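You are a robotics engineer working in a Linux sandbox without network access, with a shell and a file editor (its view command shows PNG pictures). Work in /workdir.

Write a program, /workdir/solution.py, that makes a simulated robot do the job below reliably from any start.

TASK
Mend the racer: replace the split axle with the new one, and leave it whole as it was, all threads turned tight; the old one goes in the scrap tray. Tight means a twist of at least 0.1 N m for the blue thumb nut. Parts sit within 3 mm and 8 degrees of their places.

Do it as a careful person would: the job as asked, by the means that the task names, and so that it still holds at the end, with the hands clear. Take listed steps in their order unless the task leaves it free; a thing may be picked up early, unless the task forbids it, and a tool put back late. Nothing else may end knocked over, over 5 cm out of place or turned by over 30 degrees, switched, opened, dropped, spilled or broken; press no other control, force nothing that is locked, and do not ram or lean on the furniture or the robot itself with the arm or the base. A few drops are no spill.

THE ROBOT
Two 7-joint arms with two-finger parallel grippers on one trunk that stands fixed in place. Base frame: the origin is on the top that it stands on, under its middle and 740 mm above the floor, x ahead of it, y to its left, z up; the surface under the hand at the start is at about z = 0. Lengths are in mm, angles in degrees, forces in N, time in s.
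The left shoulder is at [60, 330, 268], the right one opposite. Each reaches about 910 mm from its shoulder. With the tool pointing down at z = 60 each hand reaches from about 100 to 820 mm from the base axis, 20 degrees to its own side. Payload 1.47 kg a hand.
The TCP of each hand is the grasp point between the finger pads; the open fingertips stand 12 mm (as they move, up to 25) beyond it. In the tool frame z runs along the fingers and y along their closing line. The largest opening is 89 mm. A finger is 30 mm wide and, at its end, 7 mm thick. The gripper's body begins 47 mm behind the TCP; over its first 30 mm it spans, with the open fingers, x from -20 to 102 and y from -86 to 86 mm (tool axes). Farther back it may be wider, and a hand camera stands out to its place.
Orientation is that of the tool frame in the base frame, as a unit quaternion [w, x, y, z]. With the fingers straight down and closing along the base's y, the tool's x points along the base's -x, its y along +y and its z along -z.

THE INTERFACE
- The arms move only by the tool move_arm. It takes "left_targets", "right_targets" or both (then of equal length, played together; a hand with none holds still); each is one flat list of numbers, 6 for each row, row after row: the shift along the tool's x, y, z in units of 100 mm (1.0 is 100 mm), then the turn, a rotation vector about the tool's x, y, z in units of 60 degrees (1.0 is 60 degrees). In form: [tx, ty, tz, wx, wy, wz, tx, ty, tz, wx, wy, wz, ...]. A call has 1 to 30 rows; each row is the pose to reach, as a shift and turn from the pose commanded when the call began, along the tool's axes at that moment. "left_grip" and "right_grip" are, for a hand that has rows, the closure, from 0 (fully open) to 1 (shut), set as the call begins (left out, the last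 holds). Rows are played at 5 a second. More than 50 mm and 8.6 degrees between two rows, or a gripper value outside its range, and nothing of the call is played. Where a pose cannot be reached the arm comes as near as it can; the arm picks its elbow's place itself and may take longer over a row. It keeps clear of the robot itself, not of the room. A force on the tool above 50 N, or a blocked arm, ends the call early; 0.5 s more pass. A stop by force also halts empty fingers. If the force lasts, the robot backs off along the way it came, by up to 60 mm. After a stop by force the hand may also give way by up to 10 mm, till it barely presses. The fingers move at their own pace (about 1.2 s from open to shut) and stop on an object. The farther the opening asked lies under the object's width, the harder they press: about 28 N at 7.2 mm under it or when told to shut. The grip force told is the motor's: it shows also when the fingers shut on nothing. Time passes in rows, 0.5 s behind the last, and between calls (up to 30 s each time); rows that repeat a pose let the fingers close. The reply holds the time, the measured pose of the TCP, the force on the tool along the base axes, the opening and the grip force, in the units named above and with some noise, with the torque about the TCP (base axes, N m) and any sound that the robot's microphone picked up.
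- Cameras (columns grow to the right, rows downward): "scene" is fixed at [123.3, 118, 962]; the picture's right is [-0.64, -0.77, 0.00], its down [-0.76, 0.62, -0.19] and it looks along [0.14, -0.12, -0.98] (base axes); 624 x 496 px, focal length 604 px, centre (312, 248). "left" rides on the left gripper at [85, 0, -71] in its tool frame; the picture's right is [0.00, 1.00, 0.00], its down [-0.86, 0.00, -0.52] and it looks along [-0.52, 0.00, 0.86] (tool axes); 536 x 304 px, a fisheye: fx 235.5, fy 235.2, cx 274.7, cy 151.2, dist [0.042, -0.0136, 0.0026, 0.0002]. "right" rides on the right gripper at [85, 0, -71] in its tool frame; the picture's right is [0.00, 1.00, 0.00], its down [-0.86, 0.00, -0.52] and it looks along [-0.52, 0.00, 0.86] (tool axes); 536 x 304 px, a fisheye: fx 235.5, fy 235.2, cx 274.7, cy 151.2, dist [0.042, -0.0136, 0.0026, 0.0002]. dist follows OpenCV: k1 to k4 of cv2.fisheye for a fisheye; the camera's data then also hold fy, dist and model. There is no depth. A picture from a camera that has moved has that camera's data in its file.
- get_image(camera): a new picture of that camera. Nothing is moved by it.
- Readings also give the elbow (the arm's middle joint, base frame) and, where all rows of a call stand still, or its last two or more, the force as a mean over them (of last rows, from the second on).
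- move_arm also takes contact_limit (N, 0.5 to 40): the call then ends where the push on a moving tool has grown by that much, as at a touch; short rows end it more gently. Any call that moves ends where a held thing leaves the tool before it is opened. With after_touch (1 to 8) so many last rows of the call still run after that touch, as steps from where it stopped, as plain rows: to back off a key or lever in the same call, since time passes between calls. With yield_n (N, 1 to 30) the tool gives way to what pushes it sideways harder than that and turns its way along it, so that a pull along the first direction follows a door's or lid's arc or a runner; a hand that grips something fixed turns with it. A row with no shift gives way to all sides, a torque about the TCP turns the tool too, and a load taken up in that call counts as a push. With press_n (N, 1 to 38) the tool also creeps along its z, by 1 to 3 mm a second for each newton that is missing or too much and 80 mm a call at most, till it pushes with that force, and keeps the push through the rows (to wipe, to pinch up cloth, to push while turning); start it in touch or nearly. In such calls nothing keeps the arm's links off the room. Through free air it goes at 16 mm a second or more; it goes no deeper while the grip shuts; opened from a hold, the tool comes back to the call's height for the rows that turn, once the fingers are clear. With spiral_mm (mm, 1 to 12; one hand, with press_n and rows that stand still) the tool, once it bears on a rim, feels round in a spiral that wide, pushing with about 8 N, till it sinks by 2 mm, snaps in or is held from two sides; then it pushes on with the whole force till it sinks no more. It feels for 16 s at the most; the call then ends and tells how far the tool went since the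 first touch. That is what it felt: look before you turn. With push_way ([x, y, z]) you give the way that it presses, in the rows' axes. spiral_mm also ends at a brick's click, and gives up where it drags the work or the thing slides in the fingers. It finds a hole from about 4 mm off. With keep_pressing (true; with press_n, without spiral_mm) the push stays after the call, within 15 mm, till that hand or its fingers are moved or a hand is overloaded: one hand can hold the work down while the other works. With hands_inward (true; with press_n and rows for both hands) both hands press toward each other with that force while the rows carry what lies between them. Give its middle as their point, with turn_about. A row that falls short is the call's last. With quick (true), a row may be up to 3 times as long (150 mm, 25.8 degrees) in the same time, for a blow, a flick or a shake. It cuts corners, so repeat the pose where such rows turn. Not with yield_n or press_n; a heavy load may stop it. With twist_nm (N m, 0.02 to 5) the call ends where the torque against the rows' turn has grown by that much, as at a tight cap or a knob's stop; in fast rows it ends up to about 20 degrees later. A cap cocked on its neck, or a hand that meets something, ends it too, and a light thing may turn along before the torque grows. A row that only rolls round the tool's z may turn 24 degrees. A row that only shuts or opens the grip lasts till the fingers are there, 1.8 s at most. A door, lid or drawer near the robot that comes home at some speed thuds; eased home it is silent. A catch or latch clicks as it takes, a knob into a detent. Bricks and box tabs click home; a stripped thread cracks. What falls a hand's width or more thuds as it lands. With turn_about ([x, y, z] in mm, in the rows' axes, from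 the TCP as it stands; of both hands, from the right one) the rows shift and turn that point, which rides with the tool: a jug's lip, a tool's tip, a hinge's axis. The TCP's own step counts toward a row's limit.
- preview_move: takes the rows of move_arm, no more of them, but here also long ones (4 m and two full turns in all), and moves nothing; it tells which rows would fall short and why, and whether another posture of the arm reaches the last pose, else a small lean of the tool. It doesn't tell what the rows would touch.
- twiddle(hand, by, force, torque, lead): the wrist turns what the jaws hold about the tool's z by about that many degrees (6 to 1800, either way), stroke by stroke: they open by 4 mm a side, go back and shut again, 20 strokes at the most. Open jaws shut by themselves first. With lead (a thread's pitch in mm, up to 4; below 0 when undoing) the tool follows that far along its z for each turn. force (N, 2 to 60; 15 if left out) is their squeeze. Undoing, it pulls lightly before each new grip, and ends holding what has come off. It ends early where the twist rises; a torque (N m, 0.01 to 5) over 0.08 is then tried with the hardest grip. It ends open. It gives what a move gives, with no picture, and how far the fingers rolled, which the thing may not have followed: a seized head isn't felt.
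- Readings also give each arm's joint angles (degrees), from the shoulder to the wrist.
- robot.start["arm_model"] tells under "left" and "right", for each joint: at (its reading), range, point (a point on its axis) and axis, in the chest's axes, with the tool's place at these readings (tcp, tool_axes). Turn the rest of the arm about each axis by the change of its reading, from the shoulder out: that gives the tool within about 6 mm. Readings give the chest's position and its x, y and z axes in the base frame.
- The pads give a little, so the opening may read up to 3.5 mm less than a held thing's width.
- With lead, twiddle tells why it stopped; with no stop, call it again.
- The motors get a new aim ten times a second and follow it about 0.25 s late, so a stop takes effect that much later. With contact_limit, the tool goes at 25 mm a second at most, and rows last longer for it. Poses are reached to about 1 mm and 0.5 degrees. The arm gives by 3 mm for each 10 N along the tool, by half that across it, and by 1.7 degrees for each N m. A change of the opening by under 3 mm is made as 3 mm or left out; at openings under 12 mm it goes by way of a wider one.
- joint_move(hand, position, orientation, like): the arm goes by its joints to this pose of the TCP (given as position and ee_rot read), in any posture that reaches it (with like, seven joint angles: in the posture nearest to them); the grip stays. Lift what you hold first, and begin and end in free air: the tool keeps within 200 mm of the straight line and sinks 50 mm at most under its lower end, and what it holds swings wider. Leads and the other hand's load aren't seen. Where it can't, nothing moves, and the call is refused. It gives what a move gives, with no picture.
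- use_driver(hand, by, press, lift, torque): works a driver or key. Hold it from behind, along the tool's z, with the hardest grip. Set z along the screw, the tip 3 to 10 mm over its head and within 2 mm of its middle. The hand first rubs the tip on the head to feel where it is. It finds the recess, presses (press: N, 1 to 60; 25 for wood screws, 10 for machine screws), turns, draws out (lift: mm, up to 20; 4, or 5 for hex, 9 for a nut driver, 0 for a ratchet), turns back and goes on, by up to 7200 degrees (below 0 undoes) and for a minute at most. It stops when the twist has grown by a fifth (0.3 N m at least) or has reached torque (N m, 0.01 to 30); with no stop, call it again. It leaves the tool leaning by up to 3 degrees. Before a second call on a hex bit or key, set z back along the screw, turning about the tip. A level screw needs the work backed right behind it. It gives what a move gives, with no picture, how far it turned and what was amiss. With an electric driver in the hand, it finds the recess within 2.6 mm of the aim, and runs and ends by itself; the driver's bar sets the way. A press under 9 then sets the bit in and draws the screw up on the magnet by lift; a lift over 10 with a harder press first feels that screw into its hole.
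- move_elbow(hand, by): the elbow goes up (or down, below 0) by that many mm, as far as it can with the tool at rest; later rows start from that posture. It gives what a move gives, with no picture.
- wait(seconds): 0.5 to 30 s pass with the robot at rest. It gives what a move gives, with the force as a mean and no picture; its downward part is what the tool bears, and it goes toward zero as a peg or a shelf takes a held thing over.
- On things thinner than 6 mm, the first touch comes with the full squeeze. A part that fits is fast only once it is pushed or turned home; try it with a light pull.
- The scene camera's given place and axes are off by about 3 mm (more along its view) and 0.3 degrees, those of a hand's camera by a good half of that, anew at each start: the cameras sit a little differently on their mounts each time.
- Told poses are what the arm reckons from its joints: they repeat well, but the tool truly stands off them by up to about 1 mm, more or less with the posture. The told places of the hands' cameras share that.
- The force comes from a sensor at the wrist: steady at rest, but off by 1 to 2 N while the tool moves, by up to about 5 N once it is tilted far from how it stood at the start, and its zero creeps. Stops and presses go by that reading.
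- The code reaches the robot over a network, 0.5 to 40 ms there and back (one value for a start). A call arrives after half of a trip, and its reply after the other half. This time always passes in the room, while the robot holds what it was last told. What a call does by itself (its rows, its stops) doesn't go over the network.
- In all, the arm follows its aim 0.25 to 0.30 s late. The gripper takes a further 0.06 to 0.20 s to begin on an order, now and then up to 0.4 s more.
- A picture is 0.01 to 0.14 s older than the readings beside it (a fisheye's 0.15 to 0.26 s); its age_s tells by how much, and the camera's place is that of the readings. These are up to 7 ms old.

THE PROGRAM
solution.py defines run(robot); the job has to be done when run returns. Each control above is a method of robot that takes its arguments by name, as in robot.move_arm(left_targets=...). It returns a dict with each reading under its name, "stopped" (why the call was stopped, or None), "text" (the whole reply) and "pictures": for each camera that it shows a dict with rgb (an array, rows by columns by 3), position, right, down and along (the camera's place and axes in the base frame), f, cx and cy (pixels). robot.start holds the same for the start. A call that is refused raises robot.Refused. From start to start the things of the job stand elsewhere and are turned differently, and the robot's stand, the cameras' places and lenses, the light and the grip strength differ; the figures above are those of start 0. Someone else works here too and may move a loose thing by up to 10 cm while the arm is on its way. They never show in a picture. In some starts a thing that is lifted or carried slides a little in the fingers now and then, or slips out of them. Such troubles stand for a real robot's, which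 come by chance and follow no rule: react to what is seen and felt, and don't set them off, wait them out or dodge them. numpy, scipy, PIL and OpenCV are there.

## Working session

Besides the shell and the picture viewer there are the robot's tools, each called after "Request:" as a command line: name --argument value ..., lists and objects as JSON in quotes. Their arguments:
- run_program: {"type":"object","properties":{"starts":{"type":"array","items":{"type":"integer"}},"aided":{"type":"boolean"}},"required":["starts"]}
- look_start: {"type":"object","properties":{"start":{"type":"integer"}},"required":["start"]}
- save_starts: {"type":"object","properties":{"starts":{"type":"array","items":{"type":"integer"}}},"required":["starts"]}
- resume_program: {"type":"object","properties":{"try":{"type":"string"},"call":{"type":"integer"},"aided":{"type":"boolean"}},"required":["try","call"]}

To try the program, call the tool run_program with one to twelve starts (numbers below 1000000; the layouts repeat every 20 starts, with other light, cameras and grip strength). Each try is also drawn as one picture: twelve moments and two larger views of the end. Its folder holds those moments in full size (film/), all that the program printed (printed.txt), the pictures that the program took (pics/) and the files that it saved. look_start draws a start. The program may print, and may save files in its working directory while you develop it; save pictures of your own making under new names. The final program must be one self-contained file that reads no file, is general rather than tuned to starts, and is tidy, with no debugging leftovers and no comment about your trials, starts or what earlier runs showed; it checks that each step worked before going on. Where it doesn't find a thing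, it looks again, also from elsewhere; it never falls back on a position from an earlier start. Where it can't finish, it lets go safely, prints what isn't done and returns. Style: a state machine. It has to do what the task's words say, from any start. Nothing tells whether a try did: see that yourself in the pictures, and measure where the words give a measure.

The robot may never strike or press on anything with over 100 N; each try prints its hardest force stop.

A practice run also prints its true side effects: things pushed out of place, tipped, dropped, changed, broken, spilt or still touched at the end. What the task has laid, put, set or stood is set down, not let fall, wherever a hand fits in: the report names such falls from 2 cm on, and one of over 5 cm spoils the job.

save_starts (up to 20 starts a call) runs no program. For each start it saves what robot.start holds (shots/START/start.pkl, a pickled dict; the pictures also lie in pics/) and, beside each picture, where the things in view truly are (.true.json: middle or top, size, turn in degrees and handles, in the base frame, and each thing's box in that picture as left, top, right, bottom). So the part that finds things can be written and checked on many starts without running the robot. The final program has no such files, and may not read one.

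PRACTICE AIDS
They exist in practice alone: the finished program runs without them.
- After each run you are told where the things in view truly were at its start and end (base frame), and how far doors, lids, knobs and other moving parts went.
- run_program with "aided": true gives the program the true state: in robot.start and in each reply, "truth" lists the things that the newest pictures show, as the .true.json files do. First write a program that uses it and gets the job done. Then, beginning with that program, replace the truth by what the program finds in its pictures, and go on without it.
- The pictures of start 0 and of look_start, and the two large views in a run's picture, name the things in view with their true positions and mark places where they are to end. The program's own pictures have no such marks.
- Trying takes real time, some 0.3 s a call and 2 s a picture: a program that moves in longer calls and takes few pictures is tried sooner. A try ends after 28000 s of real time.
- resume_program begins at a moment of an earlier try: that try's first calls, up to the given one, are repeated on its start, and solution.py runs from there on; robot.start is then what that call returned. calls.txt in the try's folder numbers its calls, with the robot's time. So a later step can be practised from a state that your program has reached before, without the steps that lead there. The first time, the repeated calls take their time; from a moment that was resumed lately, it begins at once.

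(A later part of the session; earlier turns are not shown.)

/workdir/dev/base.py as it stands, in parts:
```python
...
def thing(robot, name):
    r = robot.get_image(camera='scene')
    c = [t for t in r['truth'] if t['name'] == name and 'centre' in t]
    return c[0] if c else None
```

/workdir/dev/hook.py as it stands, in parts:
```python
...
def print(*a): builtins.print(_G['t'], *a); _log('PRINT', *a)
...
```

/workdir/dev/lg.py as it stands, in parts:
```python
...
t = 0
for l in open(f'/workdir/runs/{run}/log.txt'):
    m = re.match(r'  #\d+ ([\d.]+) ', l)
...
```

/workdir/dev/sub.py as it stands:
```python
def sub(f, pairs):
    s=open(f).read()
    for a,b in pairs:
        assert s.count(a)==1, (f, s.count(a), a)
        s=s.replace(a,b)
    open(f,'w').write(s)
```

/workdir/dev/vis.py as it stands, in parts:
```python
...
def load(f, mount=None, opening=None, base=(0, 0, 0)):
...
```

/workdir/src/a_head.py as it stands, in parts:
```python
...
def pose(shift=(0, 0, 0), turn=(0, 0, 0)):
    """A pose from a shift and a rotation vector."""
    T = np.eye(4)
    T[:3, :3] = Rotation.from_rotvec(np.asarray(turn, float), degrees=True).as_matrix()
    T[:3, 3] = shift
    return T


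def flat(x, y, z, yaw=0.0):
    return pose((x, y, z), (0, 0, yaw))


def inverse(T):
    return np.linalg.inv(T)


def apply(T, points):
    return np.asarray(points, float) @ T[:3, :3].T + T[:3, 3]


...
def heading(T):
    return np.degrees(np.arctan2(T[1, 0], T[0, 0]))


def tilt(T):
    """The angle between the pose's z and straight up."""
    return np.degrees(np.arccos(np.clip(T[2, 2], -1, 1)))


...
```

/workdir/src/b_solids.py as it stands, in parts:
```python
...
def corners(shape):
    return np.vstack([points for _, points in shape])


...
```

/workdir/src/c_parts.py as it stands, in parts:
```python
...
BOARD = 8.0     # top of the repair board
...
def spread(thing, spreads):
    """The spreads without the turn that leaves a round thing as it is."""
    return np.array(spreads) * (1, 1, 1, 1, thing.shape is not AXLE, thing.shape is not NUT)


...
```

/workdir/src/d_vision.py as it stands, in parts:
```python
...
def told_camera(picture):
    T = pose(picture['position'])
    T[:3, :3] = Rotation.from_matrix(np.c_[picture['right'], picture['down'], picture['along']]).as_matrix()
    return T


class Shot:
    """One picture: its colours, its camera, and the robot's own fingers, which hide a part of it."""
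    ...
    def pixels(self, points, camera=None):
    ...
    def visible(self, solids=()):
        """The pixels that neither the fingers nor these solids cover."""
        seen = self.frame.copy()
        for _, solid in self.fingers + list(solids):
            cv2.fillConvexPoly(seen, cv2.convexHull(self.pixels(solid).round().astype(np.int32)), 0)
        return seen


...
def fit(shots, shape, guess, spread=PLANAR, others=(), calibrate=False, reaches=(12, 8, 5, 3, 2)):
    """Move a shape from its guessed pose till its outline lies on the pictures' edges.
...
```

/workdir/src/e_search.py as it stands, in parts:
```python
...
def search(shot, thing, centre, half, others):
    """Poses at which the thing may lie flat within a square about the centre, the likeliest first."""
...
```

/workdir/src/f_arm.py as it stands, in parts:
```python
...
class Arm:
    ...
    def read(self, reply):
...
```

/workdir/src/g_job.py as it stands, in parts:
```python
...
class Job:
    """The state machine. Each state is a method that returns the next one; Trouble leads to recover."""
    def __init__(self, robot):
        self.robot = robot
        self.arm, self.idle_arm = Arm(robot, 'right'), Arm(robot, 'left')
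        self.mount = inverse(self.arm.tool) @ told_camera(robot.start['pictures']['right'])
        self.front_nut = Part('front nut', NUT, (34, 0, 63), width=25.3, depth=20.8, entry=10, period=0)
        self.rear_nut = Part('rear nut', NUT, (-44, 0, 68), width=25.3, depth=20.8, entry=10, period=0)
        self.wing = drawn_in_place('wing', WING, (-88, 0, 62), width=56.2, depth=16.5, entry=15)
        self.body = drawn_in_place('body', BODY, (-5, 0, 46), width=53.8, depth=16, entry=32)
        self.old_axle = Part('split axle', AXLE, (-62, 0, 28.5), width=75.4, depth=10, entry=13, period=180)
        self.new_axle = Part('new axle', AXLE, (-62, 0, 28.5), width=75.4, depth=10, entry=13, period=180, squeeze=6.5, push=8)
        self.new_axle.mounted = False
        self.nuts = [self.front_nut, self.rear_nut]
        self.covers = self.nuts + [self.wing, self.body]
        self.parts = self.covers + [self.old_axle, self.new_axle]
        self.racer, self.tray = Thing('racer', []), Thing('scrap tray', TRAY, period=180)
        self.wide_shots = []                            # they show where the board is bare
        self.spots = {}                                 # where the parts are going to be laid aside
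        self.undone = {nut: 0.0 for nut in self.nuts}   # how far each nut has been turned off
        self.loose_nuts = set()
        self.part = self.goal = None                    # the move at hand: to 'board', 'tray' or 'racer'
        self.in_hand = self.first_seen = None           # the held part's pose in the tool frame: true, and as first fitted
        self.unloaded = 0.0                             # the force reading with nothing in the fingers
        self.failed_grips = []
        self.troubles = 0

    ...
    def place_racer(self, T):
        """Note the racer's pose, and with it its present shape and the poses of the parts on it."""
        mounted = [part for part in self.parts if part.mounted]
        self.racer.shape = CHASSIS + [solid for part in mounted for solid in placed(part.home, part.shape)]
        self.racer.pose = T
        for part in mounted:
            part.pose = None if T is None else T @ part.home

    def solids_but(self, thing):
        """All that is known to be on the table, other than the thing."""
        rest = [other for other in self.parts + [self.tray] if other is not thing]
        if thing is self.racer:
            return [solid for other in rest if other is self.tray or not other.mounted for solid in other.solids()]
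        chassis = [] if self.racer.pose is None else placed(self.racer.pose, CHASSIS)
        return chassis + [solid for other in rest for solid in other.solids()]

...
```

```bash
cd /workdir && python dev/lg.py 014_start15 512 530 nut | cut -c1-150; python dev/lg.py 014_start15 566 640 nut | grep -v "^#[0-9]* [0-9.]* 3 \[0,0,0,0,0,4\]" | cut -c1-170; python dev/lg.py 014_start9 0 900 nut | awk '/STATE screw_down rear/{f=1} /STATE inspect/{f=0} f' | cut -c1-130 | tail -22
```

```text
#322 512.5 16 [192.3,-118,0.4,0,0,-90.9]  -> [279.9,-73.8,108.8] F[-0.1,0,0.2] Mz 0.02 o25.1 w-128
#323 513.6 3 [-0.4,0.4,2,0.2,0.1,-0.2]  -> [280.8,-73.3,106.5] F[0.23,0.35,0.27] Mz 0.02 o25.1 w-128
#324 SHOT 57 nut(253,123,15)y75t0 nut(281,-74,86)y52t0
fit held [57] at [280.9,-73.5,85.4,0.8,-0.5,-178.9] moved [0.1,0,-0.3,0,0.7,0] agree 1.00
#325 514.9 3 [0.5,0,4.7,-0.3,0.2,0.4]  -> [280,-73.6,102.1] F[0.16,0.46,0.53] Mz 0.02 o25.1 w-129
#326 516 3 [-0.2,0.2,0,0,0,0]  -> [280.1,-73.5,102.2] F[0.13,0.35,0.56] Mz 0.01 o25.1 w-129
#327 518.2 11 [-0.3,0.1,10.4,0.1,-0.3,-0.2] {c3} -> [280.3,-73.2,95.5] F[0.2,-0.7,0.8] Mz 0 o25.1 ["stopped in row 9 : touch
STATE screw_down rear nut racer 518.2 # 327
#328 522.9 22 [0,0,0.9,0,0,263.5] {'twist_nm': 0.05} -> [280.1,-73.2,95.1] F[0.1,0.3,0.4] Mz 0 o25.1 ['stopped in row 11 : the torque grew by the amou
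#329 524 3 [0,0,0,0,0,4]  -> [280.1,-73.2,95.1] F[-0.09,0.34,0.42] Mz 0.02 o25.1 w-17
#330 525.2 3 [0,0,0,0,0,4]  -> [280.1,-73.2,95.1] F[-0.05,0.35,0.46] Mz 0.02 o25.1 w-14
#331 526.4 3 [0,0,0,0,0,4]  -> [280.1,-73.2,95.1] F[-0.04,0.39,0.24] Mz 0.02 o25.1 w-10
#332 527.5 3 [0,0,0,0,0,4]  -> [280.1,-73.2,95.1] F[0.36,0.22,0.38] Mz 0.01 o25.1 w-6
#333 528.7 3 [0,0,0,0,0,4]  -> [280.1,-73.2,95.1] F[-0.02,0.35,0.34] Mz 0.02 o25.1 w-2
#334 529.8 3 [0,0,0,0,0,4]  -> [280.1,-73.2,95] F[0.05,0.32,0.48] Mz 0 o25.1 w2
PRINT screw_down: the rear nut does not get tight
STATE recover rear nut racer 569 # 368
#369 570.5 wait 0  {'seconds': 1} -> [280.5,-73.5,94.6] F[-0.24,0.23,-1.14] Mz 0.03 o25.1 w133
#370 571.7 1 [0,0,0,0,0,0] {g0.49} -> [280.5,-73.5,95.5] F[0.24,0.36,-0.05] Mz 0 o45.3 w133
#371 572.5 1 [0,0,-19.5,0,0,0]  -> [279.5,-73.3,114.4] F[0.2,0.5,0.3] Mz 0.01 o45.3 w132
#372 574 1 [0,0,0,0,0,0] {g0} -> [279.7,-73.2,114.4] F[0.2,0.46,0.45] Mz 0.02 o88.7 w132
STATE inspect rear nut racer 574 # 372
#373 578.8 21 [-24,0.2,-0.3,-0.1,-0.1,-167.6] {g0} -> [280.2,-49.7,114.8] F[0.3,0.5,0.4] Mz 0.01 o88.7 w-27
#374 582.3 15 [14.5,-3.3,-0.2,-0.1,-0.1,-103.8] {g0} -> [280.5,-34.3,115.2] F[-0.05,0.31,0.37] Mz 0.02 o88.7 w-127
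#375 SHOT 58 nut(253,123,15)y75t0 nut(280,-74,74)y140t0
#376 585.7 14 [0.9,-35,0.3,0.2,0.4,90.3] {g0} -> [279.7,-69.6,114.3] F[0.56,0.11,0.38] Mz 0.02 o88.7 w-42
#377 SHOT 59 nut(253,123,15)y75t0 nut(280,-74,74)y140t0
fit racer [58,59] at [280.2,-29.7,0,0,0,90.2] moved [-0.4,-0.5,0,0,0,-0.5] agree 0.80
fit nut [58,59] at [281.8,-75.9,68,0,0,90.2] moved [-2.2,-1.4,0,0,0,0] agree 0.41
STATE choose rear nut racer 585.7 # 377
STATE grasp rear nut racer 585.7 # 377
#378 588.3 1 [0,0,0,0,0,0] {g0.52} -> [279.7,-69.6,114.3] F[0.34,0.15,0.36] Mz 0.01 o41.9 w-42
#379 589 1 [0,0,-4.5,0,0,0]  -> [279.7,-69.6,119] F[0.3,0.1,0.1] Mz 0.01 o41.9 w-42
#380 590.2 3 [-6.4,2,0.2,-0.2,-0.2,0.6]  -> [282.4,-75.8,119.2] F[0.21,0.11,0.51] Mz 0.01 o41.9 w-42
#381 592.2 7 [0.1,-0.6,30.4,0,0.3,-0.1] {c5} -> [281.5,-75.9,88.4] F[0,0,0.5] Mz 0 o41.9 w-42
#382 593.5 1 [0,0,0,0,0,0] {g0.83} -> [281.3,-75.9,88.3] F[-0.33,0.02,0.55] Mz 0.03 o25.1 w-42
#383 SHOT 60 nut(253,123,15)y75t0 nut(281,-74,74)y141t1
fit held [60] at [281.2,-76,71.9,-1.1,1.5,90.2] moved [-0.1,0,4.4,0,1.8,0] agree 1.00
PRINT grasp: the rear nut lies off the middle of the fingers
STATE recover rear nut racer 593.5 # 383
#384 595.1 wait 0  {'seconds': 1} -> [281.3,-75.9,88.3] F[-0.77,-0.05,0.41] Mz 0.03 o25.1 w-42
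#385 596.2 1 [0,0,0,0,0,0] {g0.49} -> [281.3,-75.9,88.3] F[-0.07,0.04,0.37] Mz 0.02 o45.3 w-42
#386 597 1 [0,-0.1,-26.7,0,0,0]  -> [281.5,-76.5,115.5] F[0.3,0.4,0.5] Mz 0.01 o45.3 w-43
#387 598.5 1 [0,0,0,0,0,0] {g0} -> [281.2,-76.3,115.7] F[0.26,0.22,0.48] Mz 0.01 o88.3 w-43
STATE inspect rear nut racer 598.5 # 387
#388 601.9 14 [41.6,-0.9,0.8,0,-0.3,-90.1] {g0} -> [280.7,-33.8,114.7] F[0.32,0.29,0.51] Mz 0.01 o88.3 w-127
#389 SHOT 61 nut(253,123,15)y75t0 nut(280,-74,74)y141t0
#390 605.3 14 [0.5,-35.9,-0.4,0,-0.2,90.1] {g0} -> [280.1,-70.1,115.1] F[0.31,0.33,0.36] Mz 0.02 o88.3 w-41
#391 SHOT 62 nut(253,123,15)y75t0 nut(280,-74,74)y141t0
fit racer [61,62] at [280.2,-29.6,0,0,0,90.5] moved [0,0,0,0,0,0.2] agree 0.81
fit nut [61,62] at [282.6,-75.9,68,0,0,90.5] moved [-2.2,-2,0,0,0,0] agree 0.43
STATE choose rear nut racer 605.3 # 391
STATE grasp rear nut racer 605.3 # 391
#392 607.9 1 [0,0,0,0,0,0] {g0.52} -> [280.1,-70,115.2] F[0.05,0.6,0.34] Mz 0.02 o42.8 w-41
#393 608.6 1 [0,0,-3.6,0,0,0]  -> [280.2,-70.1,118.5] F[-0.1,0.5,0.3] Mz 0.01 o42.8 w-41
#394 609.8 3 [-5.8,2.4,-0.3,0.2,0,-0.4]  -> [282,-75.9,118.9] F[0.19,0.44,0.33] Mz 0 o42.8 w-42
#395 611.7 7 [0,0.5,30.1,0.2,0,0.2] {c5} -> [282.2,-76.5,88.4] F[0.1,0.5,0.3] Mz 0.02 o42.8 w-42
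#396 612.9 3 [0.4,0.2,0,0,0,0]  -> [283.2,-75.2,88.4] F[0.31,0.32,0.43] Mz 0 o42.8 w-42
#397 614 3 [-0.4,-0.4,0,0,0,0]  -> [282.2,-76.3,89.4] F[0.48,0.32,0.48] Mz 0.01 o42.8 w-42
#398 615.2 3 [0.3,0.2,0,0,0,0]  -> [283.1,-75.3,89.2] F[0.43,0.4,0.41] Mz 0 o42.8 w-42
#399 616.3 3 [-0.3,-0.3,0,0,0,0]  -> [282.4,-76.3,89.4] F[0.43,0.5,0.48] Mz 0.01 o42.8 w-42
#400 617.7 1 [0,0,0,0,0,0] {g0.83} -> [282,-76.3,89.4] F[-0.54,0.49,0.71] Mz 0.04 o25.1 w-42
#401 SHOT 63 nut(253,123,15)y75t0 nut(282,-74,75)y140t2
fit held [63] at [281.9,-76.3,71.7,-1.5,1.8,90.5] moved [0.1,0,3.1,0,1.9,0] agree 1.00
STATE screw_down rear nut racer 617.7 # 401
#402 622.5 15 [0,0,0.6,0,0,177.3] {'twist_nm': 0.05} -> [281.7,-74.2,89.9] F[-2.4,3.8,1.1] Mz 0.02 o24.8 w129
#403 624.1 1 [0,0,0,0,0,0] {g0.61} -> [281.7,-74.1,89.9] F[0.17,0.45,-0.14] Mz 0.01 o34.1 w129
#404 627.2 13 [0,0,0,0,0,-264.4]  -> [282.4,-76.2,88.1] F[0.6,0.3,2.2] Mz 0.03 o34.1 w-128
#405 628.6 1 [0,0,0,0,0,0] {g0.83} -> [282.5,-74.5,89.5] F[0.16,2.67,1.41] Mz 0 o25.1 w-128
#406 631 22 [0,0,0.9,0,0,262.8] {'twist_nm': 0.05} -> [281.4,-75.8,89] F[0,0.9,1.2] Mz 0.01 o25.1 ['stopped in row 8 : the torque grew by the amount asked
#348 580.9 12 [0,0,0,0,0,-242.2]  -> [281.5,-174.2,92.1] F[0,0,0.2] Mz 0.01 o34.6 w-107
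#349 582.2 1 [0,0,0,0,0,0] {g0.83} -> [281.3,-174.4,92] F[-0.62,-0.34,0.58] Mz 0.02 o25.2 w-107
#350 587.3 21 [0,0,0.8,0,0,242.4] {'twist_nm': 0.05} -> [280.9,-173.7,91] F[-0.3,2.7,0.4] Mz 0.02 o25.2 w107
#351 588.3 1 [0,0,0,0,0,0] {g0.61} -> [281,-174,90.9] F[-0.28,0.77,0.39] Mz 0 o34.6 w108
#352 591.2 12 [0,0,0,0,0,-242.6]  -> [280.7,-174.1,90.5] F[-0.2,0,0.5] Mz 0 o34.6 w-107
#353 592.4 1 [0,0,0,0,0,0] {g0.83} -> [280.7,-174.1,90.6] F[-0.26,-0.09,0.67] Mz 0.01 o25.6 w-107
#354 597.9 21 [0,0,0.8,0,0,242.4] {'twist_nm': 0.05} -> [280.5,-174.1,89.6] F[-0.5,-0.1,0.8] Mz 0 o25.6 w108
#355 598.8 1 [0,0,0,0,0,0] {g0.61} -> [280.5,-174.1,89.6] F[-0.16,0.01,0.44] Mz 0.02 o34.6 w108
#356 601.8 12 [0,0,0,0,0,-242.5]  -> [280.5,-174.2,90] F[0,0.2,0.5] Mz 0.01 o34.6 w-107
#357 602.9 1 [0,0,0,0,0,0] {g0.83} -> [280.5,-174.2,90] F[-0.15,0.01,0.56] Mz 0.02 o25.6 w-107
#358 608.5 21 [0,0,0.8,0,0,242] {'twist_nm': 0.05} -> [280.5,-174.2,89.2] F[-0.4,0.2,0.4] Mz -0.01 o25.6 w107
#359 609.4 1 [0,0,0,0,0,0] {g0.61} -> [280.5,-174.3,89.2] F[-0.17,0.08,0.38] Mz 0.01 o34.6 w107
#360 612.4 12 [0,0,0,0,0,-242.4]  -> [281,-174.5,89.2] F[0,0.3,0.5] Mz 0.01 o34.6 w-108
#361 613.7 1 [0,0,0,0,0,0] {g0.83} -> [280.9,-174.5,89.2] F[-0.35,-0.06,0.61] Mz 0.02 o25.6 w-108
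#362 618.3 21 [0,0,0.8,0,0,243] {'twist_nm': 0.05} -> [280.9,-173.8,88.8] F[-0.2,0.4,0.4] Mz -0.06 o25.6 ['stopped in row 19 : the
#363 619.4 3 [0,0,0,0,0,4]  -> [280.7,-173.6,88.8] F[-0.64,0.5,0.59] Mz 0.05 o25.6 w71
#364 620.6 3 [0,0,0,0,0,4]  -> [280.4,-173.5,88.8] F[-1.16,0.39,0.51] Mz 0.07 o25.6 w74
#365 621.7 3 [0,0,0,0,0,4]  -> [280.5,-173.5,88.8] F[-2.37,0.57,1.4] Mz 0.13 o25.6 w78
#366 622.9 3 [0,0,0,0,0,4]  -> [280.4,-173.5,88.8] F[-1.28,0.63,0.48] Mz 0.11 o25.6 w81
#367 624 3 [0,0,0,0,0,4]  -> [280.2,-173.3,88.9] F[-1.74,0.34,0.52] Mz 0.17 o25.6 w85
#368 625.1 1 [0,0,0,0,0,0] {g0.59} -> [281.3,-173.5,88.7] F[-0.57,0.05,0.5] Mz 0 o36.4 w86
#369 626.1 2 [-0.1,0.2,-26.3,0,0,0]  -> [281,-173.8,114.8] F[0,0,0.2] Mz 0 o36.4 w86
```

```bash
cd /workdir && cat > dev/ev.py <<'E'
# ev.py run... : events with truth of the part in the tool frame
import sys,pickle,re,glob
exec(open('/workdir/dev/vis.py').read())
CEN={'wing':(21.4,0,0),'body':(18.7,0,7.9)}
def truth_of(d,name):
    key={'front nut':'nut','rear nut':'nut'}.get(name,name)
    L=[t for t in d['truth'] or [] if key in t['name'] and 'centre' in t]
    return min(L,key=lambda t:np.linalg.norm(np.array(t['centre'][:2])-d['tool'][:2,3])) if L else None
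for run in sys.argv[1:]:
    L=open(f'/workdir/runs/{run}/log.txt').read().split('\n'); first={}
    for i,l in enumerate(L):
        m=re.match(r'    fit held \[(\d+)\] at .* moved (.*) agree (.*)',l)
        if not m: continue
        d=pickle.load(open(f'/workdir/runs/{run}/s{int(m[1]):03d}.pkl','rb')); t=truth_of(d,d['part'])
        rel=apply(inverse(d['tool']),t['centre']).round(1) if t else None
        if d['state']=='grasp': first=(rel,t['tilt'] if t else None,m[2])
        moved=rel is not None and first[0] is not None and np.linalg.norm(rel-first[0])>1.5 and 'nut' not in d['part']
        if L[i+1].startswith('PRINT') or moved: print(run[4:],m[1],d['state'],d['part'],'true',first[0],'->',rel,'tilt',t and t['tilt'],'fit',m[2].replace(' ',''),m[3].strip(),'o',d['opening'],L[i+1].startswith('PRINT'))
E
python dev/ev.py $(ls runs | grep 014_) | cut -c1-190
```

```text
start11 22 grasp wing true [21.4 -0.2 16.8] -> [21.4 -0.2 16.8] tilt 0 fit [0.6,0.1,5.9,-0.0,6.0,0.0] 0.64 o 56.0 True
start11 39 lay_down split axle true [ 1.3 -0.   9.3] -> [ 1.3 -1.   9.1] tilt 2 fit [0.0,0.0,1.1,-0.0,-0.0,-0.0] 0.75 o 75.1 True
start13 35 lay_down split axle true [-0.5 -0.9  9.2] -> [ 0.1 -0.5  8.9] tilt 2 fit [0.4,0.1,1.9,-0.1,-0.0,-0.1] 0.68 o 75.2 True
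start15 21 grasp wing true [21.6  0.6 16. ] -> [21.6  0.6 16. ] tilt 0 fit [0.7,0.0,5.8,-0.0,5.6,-0.1] 0.59 o 56.1 True
start15 36 lay_down split axle true [-0.2 -0.3  9.2] -> [-0.1  0.3  9.1] tilt 3 fit [0.4,-0.1,2.6,-0.0,-0.0,0.0] 0.37 o 75.3 True
start15 60 grasp rear nut true [ 1.9 -0.2 14.3] -> [ 1.9 -0.2 14.3] tilt 1 fit [-0.1,0.0,4.4,0.0,1.8,-0.0] 1.00 o 25.1 True
start15 83 grasp front nut true [-0.5  0.1 15. ] -> [-0.5  0.1 15. ] tilt 0 fit [-0.4,0.0,5.3,0.0,1.8,0.0] 0.96 o 25.1 True
start15 86 grasp front nut true [-1.1 -0.6 15.4] -> [-1.1 -0.6 15.4] tilt 0 fit [-0.5,0.0,5.4,0.0,1.4,0.0] 1.00 o 25.1 True
start15 89 grasp front nut true [-0.5 -0.4 14.6] -> [-0.5 -0.4 14.6] tilt 0 fit [-0.5,0.0,5.7,-0.0,1.7,0.0] 1.00 o 25.1 True
start15 92 grasp front nut true [-1.  -0.1 14.5] -> [-1.  -0.1 14.5] tilt 0 fit [-0.6,0.0,6.1,0.0,1.4,0.0] 1.00 o 25.1 True
start15 95 grasp front nut true [-1.4 -0.  14.4] -> [-1.4 -0.  14.4] tilt 0 fit [-0.7,-0.0,6.5,-0.0,1.3,0.0] 1.00 o 25.1 True
start15 98 grasp front nut true [-0.6 -0.4 14.4] -> [-0.6 -0.4 14.4] tilt 0 fit [-0.5,0.0,6.0,-0.0,1.6,-0.0] 1.00 o 25.1 True
start15 101 grasp front nut true [-0.8 -0.2 14.9] -> [-0.8 -0.2 14.9] tilt 0 fit [-0.5,0.0,5.7,-0.0,1.5,-0.0] 1.00 o 25.1 True
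start16 18 lay_down front nut true [-1.  -0.4 21.1] -> [-0.6 -0.1 22.1] tilt 1 fit [0.1,0.0,-1.6,0.0,0.0,0.0] 1.00 o 25.2 True
start3 10 lay_down front nut true [-0.8  0.9 21.2] -> [-0.9  0.1 22.3] tilt 1 fit [0.1,0.0,-1.5,0.0,-0.2,-0.0] 1.00 o 25.3 True
start3 19 grasp wing true [20.6  0.3 17.3] -> [20.6  0.3 17.3] tilt 0 fit [0.3,-0.1,5.5,-0.0,6.5,-0.2] 0.60 o 56.0 True
start5 36 lay_down split axle true [ 0.6 -0.6  9.8] -> [ 0.2 -0.9 10.3] tilt 3 fit [-0.4,0.0,1.1,0.0,-0.0,0.0] 0.47 o 75.2 True
start6 34 lay_down split axle true [0.2 0.4 9.6] -> [-0.4  0.6 12.3] tilt 4 fit [0.6,0.2,-0.4,0.0,-0.0,-0.0] 0.75 o 75.2 True
start6 60 seat front nut true [ 0.   0.2 21. ] -> [-0.  -0.8 17.3] tilt 0 fit [-0.2,0.0,3.4,0.0,0.8,0.0] 1.00 o 24.9 True
start8 33 lay_down split axle true [ 0.8 -0.4 10. ] -> [0.7 0.4 9.1] tilt 2 fit [0.4,0.1,2.7,0.0,-0.0,-0.0] 0.43 o 75.1 True
start9 10 lay_down front nut true [-1.  -0.5 20.1] -> [-0.6  0.2 20.8] tilt 0 fit [0.1,-0.0,-1.6,-0.0,-0.1,0.0] 1.00 o 25.6 True
start9 31 lay_down split axle true [ 0.6 -0.7  9.4] -> [0.4 0.1 8.9] tilt 2 fit [0.7,0.0,2.4,0.0,-0.0,0.0] 0.71 o 75.2 True
```

```bash
cd /workdir && python dev/lg.py 014_start6 650 668 nut | cut -c1-150; python dev/lg.py 014_start6 340 362 split | cut -c1-150; python dev/lg.py 014_start8 446 475 wing,body m | cut -c1-150;  python dev/lg.py 014_start5 380 415 new m | cut -c1-150
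```

```text
#387 650.8 3 [0.2,-0.2,0,0,0,0]  -> [196.7,73.6,36] F[0.12,-0.04,-0.31] Mz -0.02 o42.5 w-11
#388 652 3 [0.2,-0.2,0,0,0,0]  -> [196.3,74.7,35.9] F[0.11,-0.01,-0.29] Mz -0.02 o42.5 w-10
#389 653.2 3 [-0.5,0,0,0,0,0]  -> [196.7,73.4,35.9] F[0,-0.19,-0.38] Mz -0.01 o42.5 w-11
#390 654.3 3 [0.3,-0.2,0,0,0,0]  -> [195.7,73.9,36] F[0,-0.09,-0.36] Mz -0.01 o42.5 w-10
#391 655.7 1 [0,0,0,0,0,0] {g0.83} -> [195.8,73.9,36] F[-0.01,-0.1,-0.35] Mz -0.02 o24.9 w-10
#392 SHOT 59 nut(196,74,15)y-135t0 nut(230,-124,68)y-64t0
fit held [59] at [195.7,74.1,15.1,0,0,90.2] moved [0.1,0,-0.1,0,0.1,0] agree 1.00
STATE lift front nut racer 655.7 # 392
#393 657 3 [0,0,-15,0,0,0]  -> [196.6,74.6,51.3] F[0.2,-0.1,-0.5] Mz -0.02 o24.9 w-12
STATE seat front nut racer 657 # 393
#394 658.5 5 [0.2,0,-61.5,0,0,0]  -> [196,74.3,112.5] F[0.3,0,-0.5] Mz -0.01 o24.9 w-18
#395 661.7 13 [-119.5,34.4,-0.7,0.1,-0.1,-103.3]  -> [230.3,-45.2,112.8] F[0.1,0,-0.4] Mz -0.02 o24.9 w-138
#396 662.9 3 [-0.5,-0.1,11,0,0,0]  -> [230.8,-45.2,102.3] F[0.14,0.07,-0.54] Mz -0.01 o24.9 w-138
#397 SHOT 60 nut(231,-46,85)y-32t0 nut(230,-124,68)y-64t0
fit held [60] at [230.9,-45.3,84.8,1.3,0.2,-166.8] moved [-0.2,0,3.4,0,0.8,0] agree 1.00
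PRINT the front nut slid by 3.4 mm and 0.8 degrees
#398 664.1 3 [0,0.1,8.9,0,0.8,-0.2]  -> [230.8,-44.8,93.5] F[0.1,-0.11,-0.58] Mz -0.01 o24.9 w-138
#399 666.4 11 [-0.1,-0.3,10.1,-0.1,0.1,-0.2] {c3} -> [230.6,-45.7,87.2] F[-0.5,-0.2,0.3] Mz -0.02 o24.9 ["stopped in row 9 : touch
STATE screw_down front nut racer 666.4 # 399
#205 340.2 3 [-0.3,0.3,0,0,0,0]  -> [229.2,-143,38.5] F[-0.16,-0.08,-0.26] Mz 0 o88.9 w-42
#206 341.4 3 [0.5,-0.1,0,0,0,0]  -> [228.8,-141.8,38.4] F[-0.28,-0.1,-0.26] Mz 0 o88.9 w-42
#207 342.6 3 [-0.2,0.2,0,0,0,0]  -> [228.8,-141.9,38.4] F[-0.25,-0.12,-0.27] Mz 0 o88.9 w-42
#208 344.5 1 [0,0,0,0,0,0] {g0.27} -> [229.6,-142.2,38.6] F[-0.36,-0.11,-0.09] Mz 0 o75.2 w-42
#209 SHOT 33 split(230,-142,29)y-91t3
fit held [33] at [229.5,-142.2,29.4,-0.4,0,89] moved [0,0.2,0.8,-0.2,0,-0.2] agree 0.74
STATE lift split axle tray 344.5 # 209
#210 346.3 6 [0,0,-6,0,0,0]  -> [229.6,-142.3,44.7] F[-0.21,-0.09,-0.72] Mz -0.01 o75.2 w-42
#211 347.5 3 [-0.1,0,-13,0,0,0]  -> [229.2,-142.8,57.5] F[-0.3,0.1,-0.7] Mz -0.01 o75.2 w-42
STATE lay_down split axle tray 347.5 # 211
#212 348.9 4 [-0.2,0.1,-51.4,0,0,0]  -> [229.2,-142.6,109.4] F[0,0.3,-0.6] Mz 0 o75.2 w-43
#213 353.7 21 [299.4,61.1,-0.6,0.1,0.2,-0.5]  -> [294.5,156.2,108.8] F[-0.2,0.3,-0.7] Mz 0 o75.2 w-21
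#214 355.2 5 [-0.3,-0.1,44,0.2,0,0]  -> [294.5,155.4,65.3] F[-0.18,0.14,-0.82] Mz 0 o75.2 w-20
#215 SHOT 34 split(295,155,53)y-90t4
fit held [34] at [294.1,156,55.7,0.3,-0.1,89.4] moved [0.6,0.2,-0.4,0,0,0] agree 0.75
PRINT the split axle slid by 0.7 mm and 0.1 degrees
#216 356.9 5 [-0.1,0.3,19.1,-0.3,-0.2,-0.1] {c4} -> [294.5,155.4,46.5] F[-0.1,0,-0.7] Mz 0 o75.2 w-19
#217 359.1 17 [-0.1,0.1,16.3,0.1,0,-0.1] {c3} -> [294.7,155.9,41.8] F[0.1,0.3,0.2] Mz -0.02 o75.2 ["stopped in row 8 : touch
#218 360.2 1 [0,0,0,0,0,0] {g0.03} -> [294.7,155.9,41.7] F[-0.1,0.08,-0.05] Mz 0 o86 w-19
#219 361.8 5 [0.1,0.1,-73.3,0,0,0]  -> [294.3,155.9,115.4] F[-0.2,0,-0.6] Mz 0 o86 w-21
#276 SHOT 47 body(280,-16,54)y-90t0 wing(391,-186,16)y-90t0
fit wing [47] at [390.3,-206.9,15.8,0,0,90.2] moved [0.4,0,0,0,0,0.1] agree 0.99
PRINT grasp: the fingers missed the wing
STATE recover wing racer 455.5 # 281
STATE inspect wing racer 460.6 # 285
#287 SHOT 48 body(280,-16,54)y-90t0 wing(397,-108,16)y-69t0
#289 SHOT 49 body(280,-16,54)y-90t0 wing(397,-108,16)y-69t0
fit racer [48,49] at [279.8,-30.4,0,0,0,90.2] moved [0.1,0,0,0,0,0.1] agree 0.91
fit body [48,49] at [279.9,-35.2,46,0,0,90.2] moved [0.2,0,0,0,0,0] agree 0.92
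STATE choose wing racer 467.3 # 289
STATE grasp wing racer 467.3 # 289
#292 SHOT 50 body(280,-16,54)y-90t0 wing(397,-108,16)y-69t0
fit wing [50] at [390.3,-206.9,15.8,0,0,90.2] moved [0,0,0,0,0,0] agree 0.00
#226 SHOT 39 new(311,-392,26)y-135t0
fit racer [38,39] at [280.3,-130.1,0,0,0,90] moved [-0.1,0,0,0,0,0.1] agree 0.94
STATE choose split axle tray 382.1 # 226
STATE grasp new axle racer 382.1 # 226
#228 SHOT 40 new(311,-392,26)y-135t0
fit axle [40] at [312.1,-392,25.8,0,0,44.7] moved [0,0,0,0,0,0] agree 0.97
PRINT grasp: the fingers missed the new axle
STATE recover new axle racer 391.3 # 233
STATE inspect new axle racer 395.9 # 237
#241 SHOT 41 new(255,-373,26)y-129t12
#243 SHOT 42 new(255,-373,26)y-129t12
fit racer [41,42] at [280.2,-129.9,0,0,0,90] moved [0.2,0.1,0,0,0,0] agree 0.95
STATE choose new axle racer 405.3 # 243
STATE grasp new axle racer 405.3 # 243
#245 SHOT 43 new(255,-373,26)y-129t12
fit axle [43] at [307.1,-401.6,25.8,0,0,46.7] moved [-10.3,-3.3,0,0,0,2] agree 0.17
#248 SHOT 44 new(255,-373,26)y-129t12
fit axle [44] at [254.9,-373.2,25.8,0,0,50.4] moved [-0.7,-0.3,0,0,0,-2.1] agree 0.99
```

```bash
cd /workdir
python - <<'E'
import re,glob,numpy as np
for f in sorted(glob.glob('/workdir/runs/014_*/log.txt')):
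    L=open(f).read().split('\n'); out=[];cur=None;free=[]
    for i,l in enumerate(L):
        m=re.search(r'Mz (-?[\d.]+) o([\d.]+)',l)
        if m and float(m[2])>30 and float(m[2])<37: free.append(float(m[1]))
        if '0.0, 4.0]' in l and m: cur=(cur or [])+[int(round(100*float(m[1])))]
        elif cur is not None:
            if cur[-1]>=17: out.append(cur[-14:])
            cur=None
    print(f.split('/')[-2][4:],'zero %.3f sd %.3f'%(np.mean(free),np.std(free)),out)
E
```

```text
start10 zero 0.001 sd 0.003 []
start11 zero -0.009 sd 0.006 [[2, 6, 5, 6, 17], [5, 8, 12, 18]]
start12 zero -0.002 sd 0.005 [[3, 4, 6, 7, 11, 15, 9, 5, 12, 15, 17], [15, 22]]
start13 zero 0.010 sd 0.008 [[9, 7, 13, 17], [10, 15, 20]]
start15 zero 0.011 sd 0.010 [[15, 17]]
start16 zero 0.011 sd 0.009 [[6, 6, 11, 10, 20], [11, 18]]
start3 zero -0.002 sd 0.009 [[3, 4, 5, 8, 11, 16, 19], [3, 3, 2, 0, 4, 4, 10, 5, 5, 7, 3, 11, 9, 17]]
start5 zero 0.004 sd 0.006 [[5, 8, 11, 14, 18], [7, 10, 13, 7, 17]]
start6 zero -0.008 sd 0.006 [[6, 9, 10, 7, 5, 1, 11, 16, 21], [13, 15, 21]]
start7 zero -0.005 sd 0.007 [[7, 4, 8, 9, 14, 16, 20], [3, 6, 7, 10, 15, 18]]
start8 zero -0.009 sd 0.005 [[3, 4, 6, 13, 15, 18], [5, 8, 14, 14, 19]]
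start9 zero 0.002 sd 0.009 [[5, 7, 13, 11, 17], [14, 18]]
```

```bash
cd /workdir && cat > dev/hunt.py <<'E'
def skin(shape, random, count=240):
    """Points spread over the outside of a shape, more densely on its rarer colours: places, normals, colours."""
    hulls = [ConvexHull(solid) for _, solid in shape]
    places, normals, colours = [], [], []
    for (colour, solid), hull in zip(shape, hulls):
        faces = solid[hull.simplices]
        areas = np.linalg.norm(np.cross(faces[:, 1] - faces[:, 0], faces[:, 2] - faces[:, 0]), axis=1)
        picks = random.choice(len(faces), int(hull.area / 4), p=areas / areas.sum())
        points = np.einsum('ij,ijk->ik', random.dirichlet((1, 1, 1), len(picks)), faces[picks])
        outward = hull.equations[picks, :3]
        probes = np.c_[points + 0.5 * outward, np.ones(len(picks))]
        bare = np.all([(probes @ other.equations.T).max(axis=1) > 0 for other in hulls], axis=0) & (colour != 'hidden')
        places.append(points[bare])
        normals.append(outward[bare])
        colours += [COLOURS.index(colour)] * bare.sum()
    colours = np.array(colours)
    odds = np.bincount(colours)[colours] ** -0.5
    picks = random.choice(len(colours), count, replace=False, p=odds / odds.sum())
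    return np.vstack(places)[picks], np.vstack(normals)[picks], colours[picks]

COLOURS = ['green', 'blue', 'red', 'yellow', 'dark', 'white', 'hidden']

def evidence(shot, others):
    """For each colour and pixel, how much it speaks for (above 0) or against a thing of that colour besides the others."""
    expected = np.full(shot.frame.shape, 255, np.uint8)
    for colour, solid in sorted(others, key=lambda item: item[1][:, 2].max()):
        cv2.fillConvexPoly(expected, cv2.convexHull(shot.pixels(solid).round().astype(np.int32)), COLOURS.index(colour))
    seen = np.array([shot.maps[colour] for colour in COLOURS[:-1]])
    known = np.array([cv2.dilate(np.float32(expected == i), np.ones((3, 3))) for i in range(len(seen))])
    as_expected = np.minimum((seen * known).sum(axis=0), 1)
    maps = (seen * (1 - known) - (1 - seen) * (1 - 0.6 * as_expected)) * shot.visible()
    return np.array([cv2.GaussianBlur(image, (0, 0), 1.0) for image in maps])


def hunt(shots, thing, centre, half, others, tumbled=True, keep=5):
    random = np.random.default_rng(0)
    places, normals, colours = skin(thing.shape, random)
    middle = places.mean(axis=0)
    places = places - middle
    maps = [evidence(shot, others) for shot in shots]
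    single = len(shots) == 1

    def read(shot, image, points, colours):
        columns, rows = np.moveaxis(shot.pixels(points).round().astype(int), -1, 0)
        return image[colours, rows.clip(0, image.shape[1] - 1), columns.clip(0, image.shape[2] - 1)]

    def rate(turns, shifts):
        matrices = turns.as_matrix().transpose(0, 2, 1)
        points = places @ matrices
        lowest = -points[..., 2].min(axis=1)
        shifts[:, 2] = lowest + BOARD if single else np.maximum(shifts[:, 2], lowest)
        points += shifts[:, None]
        total = 0
        for shot, image in zip(shots, maps):
            sight = shot.camera[:3, 3] - shifts
            facing = np.einsum('kji,kj->ki', matrices.transpose(0, 2, 1), sight / np.linalg.norm(sight, axis=1, keepdims=True)) @ normals.T
            total += np.mean(np.maximum(facing, 0) * read(shot, image, points, colours), axis=1)
        return 4 * total / len(shots)

    step = max(3.0, half / 100)
    grid = np.mgrid[-half:half:step, -half:half:step, 15:30 if single else 100:8].reshape(3, -1).T + (*centre[:2], 0)
    key = np.array([min(COLOURS.index(c) if c != 'yellow' else 9 for c, _ in thing.shape)])
    hull = np.mean([np.maximum(read(shot, image, grid, key), 0) for shot, image in zip(shots, maps)], axis=0) ** (2 * len(shots)) + 1e-9
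    count = 6000
    level = Rotation.from_euler('xz', np.c_[random.choice((0, 0, 90, 180, 270) if tumbled else (0,), count), random.uniform(0, 360, count)], degrees=True)
    turns = Rotation.from_rotvec(random.normal(0, 1, (count, 3)) * random.choice((0, 20, 60), (count, 1)) * tumbled, degrees=True) * level
    shifts = grid[random.choice(len(grid), count, p=hull / hull.sum())] - turns.apply(random.choice(places[colours == key], count))
    scores = rate(turns, shifts)
    for size, reach in zip((80, 80, 60, 60, 40, 40, 30, 30, 20, 20, 20, 20), np.geomspace(8, 1.5, 12)):
        best = np.argsort(-scores)[:size].repeat(24)
        steps = random.normal(0, reach, (len(best), 6)) * (random.random((len(best), 6)) < 0.5) * (1, 1, 1, tumbled, tumbled, 1)
        steps[::24] = 0
        spins = steps[:, 3:] / (np.sqrt(places.var(axis=0).sum() - places.var(axis=0)) * 2)
        turns, shifts = turns[best] * Rotation.from_rotvec(spins), shifts[best] + steps[:, :3]
        scores = rate(turns, shifts).reshape(size, 24)
        best = np.arange(size) * 24 + scores.argmax(axis=1)
        turns, shifts, scores = turns[best], shifts[best], scores.max(axis=1)
    found = []
    tried = []
    for i in np.argsort(-scores):
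        T = pose(shifts[i], turns[i].as_rotvec(degrees=True)) @ pose(-middle)
        if len(tried) < keep and all(unlike(thing, T, other) > 5 for other in tried):
            tried.append(T)
            T2, agreement, _ = fit(shots, thing.shape, T, spread(thing, (6, 6, 6, 8, 8, 8)), others)
            found.append((scores[i], agreement, T2))
    return sorted(found, key=lambda item: -item[0] - item[1])

def unlike(thing, A, B):
    from scipy.spatial import cKDTree
    points = corners(thing.shape)
    return cKDTree(apply(A, points)).query(apply(B, points))[0].max()
E
cat > dev/h1.py <<'E'
import time
exec(open('/workdir/dev/vis.py').read()); exec(open('/workdir/dev/hunt.py').read())
exec(open('/workdir/src/f_arm.py').read()); exec(open('/workdir/src/g_job.py').read())
class R: start=pickle.load(open('/workdir/shots/0/start.pkl','rb'))
def job_at(s):
    j=Job(R)
    for p in j.parts+[j.racer,j.tray]:
        p.pose,m=s.d['things'][p.name]
        if m is not None: p.mounted=m
    return j
def case(run,ns,name):
    shots=[load(f'/workdir/runs/{run}/s{n:03d}.pkl') for n in ns]; j=job_at(shots[-1]); p=[p for p in j.parts if p.name==name][0]; p.mounted=False
    key=name.split()[-1] if 'nut' in name else name
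    tr=[(t['centre'],t['yaw'],t['tilt']) for t in shots[-1].truth if key in t['name']]
    t=time.time(); f=hunt(shots,p,shots[-1].tool[:3,3],150,j.solids_but(p))
    print(run,ns,name,tr,round(time.time()-t,1))
    for a,b,T in f[:3]:
        c=corners(p.shape); print('    %.2f %.2f'%(a,b),apply(T,(c.min(0)+c.max(0))/2).round(1),round(heading(T)),round(tilt(T)))
if __name__=='__main__':
    case('014_start10',(48,49),'body'); case('013_start4',(31,32),'body'); case('014_start8',(48,49),'wing'); case('013_start0',(55,56),'wing')
    case('014_start15',(58,59),'rear nut'); case('014_start5',(44,),'new axle');case('014_start8',(48,49),'new axle')
E
grep SHOT runs/013_start0/log.txt | sed -n 54,60p | cut -c1-30; python dev/h1.py
```

```text
  #331 SHOT 53 narrow(280, 28,
  #336 SHOT 54 narrow(280, 28,
  #383 SHOT 55 narrow(280, 28,
  #385 SHOT 56 narrow(280, 28,
  #387 SHOT 57 narrow(280, 28,
  #393 SHOT 58 narrow(280, 28,
  #398 SHOT 59 narrow(280, 28,
014_start10 (48, 49) body [([230.0, -66.0, 54.0], -90.0, 0)] 2.3
    0.77 0.92 [230.5 -65.7  53.7] 90 0
    0.77 0.92 [230.5 -65.7  53.7] 90 0
    0.75 0.92 [230.5 -65.7  53.7] 90 0
013_start4 (31, 32) body [([316.0, -61.0, 24.0], -90.0, 0)] 2.1
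    0.80 0.90 [317.7 -61.3  22.4] 89 0
    0.77 0.90 [317.6 -61.3  22.4] 89 0
    0.76 0.91 [317.7 -61.3  22.4] 89 0
014_start8 (48, 49) wing [([397.0, -108.0, 16.0], -69.0, 0)] 1.8
    0.90 0.19 [454.5 -96.3  27.2] 82 49
    0.91 0.13 [ 458.4 -117.4   22.5] 74 33
    0.89 0.15 [ 454.8 -106.1   28.8] 81 53
013_start0 (55, 56) wing [([286.0, -157.0, 14.0], 100.0, 168)] 1.8
    0.57 0.10 [165.5 -76.2  67.6] 171 34
    0.56 0.11 [163.4 -74.8  65.1] 175 26
    0.57 0.07 [184.6 -64.   58.7] 88 40
014_start15 (58, 59) rear nut [([253.0, 123.0, 15.0], 75.0, 0), ([280.0, -74.0, 74.0], 140.0, 0)] 1.4
    1.15 1.00 [280.3 -73.9  73.6] -74 178
    1.12 1.00 [280.3 -73.9  73.5] -120 177
    1.11 1.00 [280.3 -73.9  73.4] 57 175
014_start5 (44,) new axle [([255.0, -373.0, 26.0], -129.0, 12)] 0.6
    0.57 0.99 [ 254.8 -373.2   26. ] -130 57
014_start8 (48, 49) new axle [([281.0, -92.0, 29.0], -90.0, 2)] 1.5
    0.22 0.92 [280.  -92.8  28.8] 90 16
    0.19 0.91 [280.  -92.8  28.8] 90 8
    0.15 0.92 [280.  -92.8  28.9] 90 162
```

```bash
cd /workdir && python - <<'E'
import sys; sys.path.insert(0,'/workdir/dev')
from sub import sub
sub('/workdir/dev/hunt.py',[("""    as_expected =""","""    width = int(70 * shot.focal[0] / shot.camera[2, 3])
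    known = np.maximum(known, [cv2.dilate(cv2.erode(image, np.ones((width, width))), np.ones((width + 8,) * 2)) for image in seen])
    as_expected =""")])
E
python dev/h1.py | cut -c1-100; cat > dev/h2.py <<'E'
import json,glob
exec(open('/workdir/dev/h1.py').read().split("if __name__")[0])
for st in range(20):
    R.start=pickle.load(open(f'/workdir/shots/{st}/start.pkl','rb')); j=Job(R)
    L=json.load(open(glob.glob(f'/workdir/shots/{st}/pics/*scene.true.json')[0])); L=L if isinstance(L,list) else L['things']
    pic=R.start['pictures']['scene']; s=Shot(pic,told_camera(pic)); j.place_racer(None); out=[]; t=time.time()
    for th,key in ((j.racer,'chassis'),(j.tray,'tray'),(j.new_axle,'new axle')):
        f=hunt([s],th,(350,0),450,j.solids_but(th),tumbled=th is j.new_axle)
        tr=[t['centre'] for t in L if key in t['name'] and 'centre' in t]
        a,b,T=f[0]; d=np.linalg.norm(T[:2,3]-tr[0][:2]) if tr else -1
        wrong=[a+b for a,b,U in f if tr and np.linalg.norm(U[:2,3]-tr[0][:2])>20]
        out.append('%s %.2f+%.2f d%.0f x%.2f'%(key[:4],a,b,d,max(wrong+[0])))
        if th is j.racer: j.place_racer(flat(*T[:2,3],0,heading(T)))
        else: th.pose=T
    print(st,' | '.join(out),round(time.time()-t,1))
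E
python dev/h2.py
```

```text
014_start10 (48, 49) body [([230.0, -66.0, 54.0], -90.0, 0)] 2.3
    0.77 0.92 [230.5 -65.7  53.7] 90 0
    0.77 0.92 [230.5 -65.7  53.7] 90 0
    0.75 0.92 [230.5 -65.7  53.7] 90 0
013_start4 (31, 32) body [([316.0, -61.0, 24.0], -90.0, 0)] 2.2
    0.80 0.90 [317.7 -61.3  22.4] 89 0
    0.74 0.91 [317.6 -61.3  22.4] 89 0
    0.70 0.91 [317.6 -61.3  22.4] 89 0
014_start8 (48, 49) wing [([397.0, -108.0, 16.0], -69.0, 0)] 1.7
    0.90 0.19 [454.5 -96.3  27.2] 82 49
    0.91 0.13 [ 458.4 -117.4   22.5] 74 33
    0.89 0.15 [ 454.8 -106.1   28.8] 81 53
013_start0 (55, 56) wing [([286.0, -157.0, 14.0], 100.0, 168)] 1.5
    0.38 0.82 [ 286.8 -157.9   19. ] -80 4
    0.37 0.83 [ 286.8 -158.    18.9] -80 4
    0.37 0.82 [ 286.8 -157.8   19.2] -80 4
014_start15 (58, 59) rear nut [([253.0, 123.0, 15.0], 75.0, 0), ([280.0, -74.0, 74.0], 140.0, 0)] 1.
    1.15 1.00 [280.3 -73.9  73.6] -74 178
    1.12 1.00 [280.3 -73.9  73.5] -120 177
    1.11 1.00 [280.3 -73.9  73.4] 57 175
014_start5 (44,) new axle [([255.0, -373.0, 26.0], -129.0, 12)] 0.5
    0.57 0.99 [ 254.8 -373.2   26. ] -130 57
014_start8 (48, 49) new axle [([281.0, -92.0, 29.0], -90.0, 2)] 1.4
    0.22 0.91 [280.  -92.8  28.9] 90 5
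    0.20 0.93 [280.  -92.7  28.9] 90 32
    0.20 0.92 [280.  -92.8  28.8] 90 2
0 chas 0.47+0.89 d7 x0.14 | tray 0.27+0.37 d226 x0.64 | new  0.47+0.47 d325 x0.94 3.1
1 chas 0.51+0.90 d6 x0.38 | tray 0.35+0.32 d249 x0.67 | new  0.54+0.48 d425 x1.02 3.0
2 chas 0.48+0.89 d5 x0.00 | tray 0.25+0.79 d205 x1.04 | new  0.51+0.39 d452 x0.89 3.1
3 chas 0.48+0.89 d4 x0.15 | tray 0.29+0.25 d228 x0.53 | new  0.53+0.71 d710 x1.24 2.8
4 chas 0.49+0.88 d8 x0.19 | tray 0.29+0.53 d211 x0.82 | new  0.48+0.43 d322 x0.91 2.7
5 chas 0.49+0.87 d6 x0.07 | tray 0.17+0.36 d239 x0.54 | new  0.43+0.83 d7 x0.88 3.3
6 chas 0.50+0.90 d8 x0.09 | tray 0.33+0.38 d221 x0.71 | new  0.54+0.49 d305 x1.04 3.3
7 chas 0.49+0.89 d3 x0.09 | tray 0.31+0.34 d238 x0.65 | new  0.45+0.41 d403 x0.86 3.2
8 chas 0.47+0.87 d1 x0.00 | tray 0.21+0.36 d243 x0.57 | new  0.50+0.54 d394 x1.05 2.6
9 chas 0.40+0.87 d-1 x0.00 | tray 0.21+0.26 d242 x0.47 | new  0.48+0.33 d543 x0.81 3.1
10 chas 0.46+0.89 d5 x0.25 | tray 0.25+0.25 d238 x0.51 | new  0.45+0.32 d502 x0.77 2.8
11 chas 0.26+0.88 d2 x0.40 | tray 1.10+0.33 d253 x1.43 | new  0.47+0.45 d534 x0.92 3.1
12 chas 0.47+0.87 d8 x0.25 | tray 0.28+0.25 d242 x0.53 | new  0.48+0.60 d465 x1.07 2.9
13 chas 0.24+0.84 d5 x0.00 | tray 1.10+0.34 d254 x1.45 | new  0.58+0.42 d925 x1.00 2.8
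14 chas 0.32+0.82 d3 x0.00 | tray 0.25+0.32 d237 x0.57 | new  0.58+0.37 d523 x0.95 2.8
15 chas 0.45+0.87 d1 x0.18 | tray 0.39+0.29 d236 x0.68 | new  0.49+0.69 d349 x1.18 2.7
16 chas 0.45+0.89 d14 x0.00 | tray 0.21+0.24 d249 x0.45 | new  0.53+0.43 d690 x0.96 2.8
17 chas 0.40+0.88 d3 x0.17 | tray 0.29+0.26 d229 x0.55 | new  0.46+0.33 d610 x0.79 2.7
18 chas 0.19+0.82 d1 x0.00 | tray 1.06+0.88 d6 x0.00 | new  0.49+0.37 d882 x0.86 2.6
19 chas 0.53+0.91 d7 x0.30 | tray 0.33+0.26 d239 x0.60 | new  0.45+0.40 d528 x0.85 3.1
```

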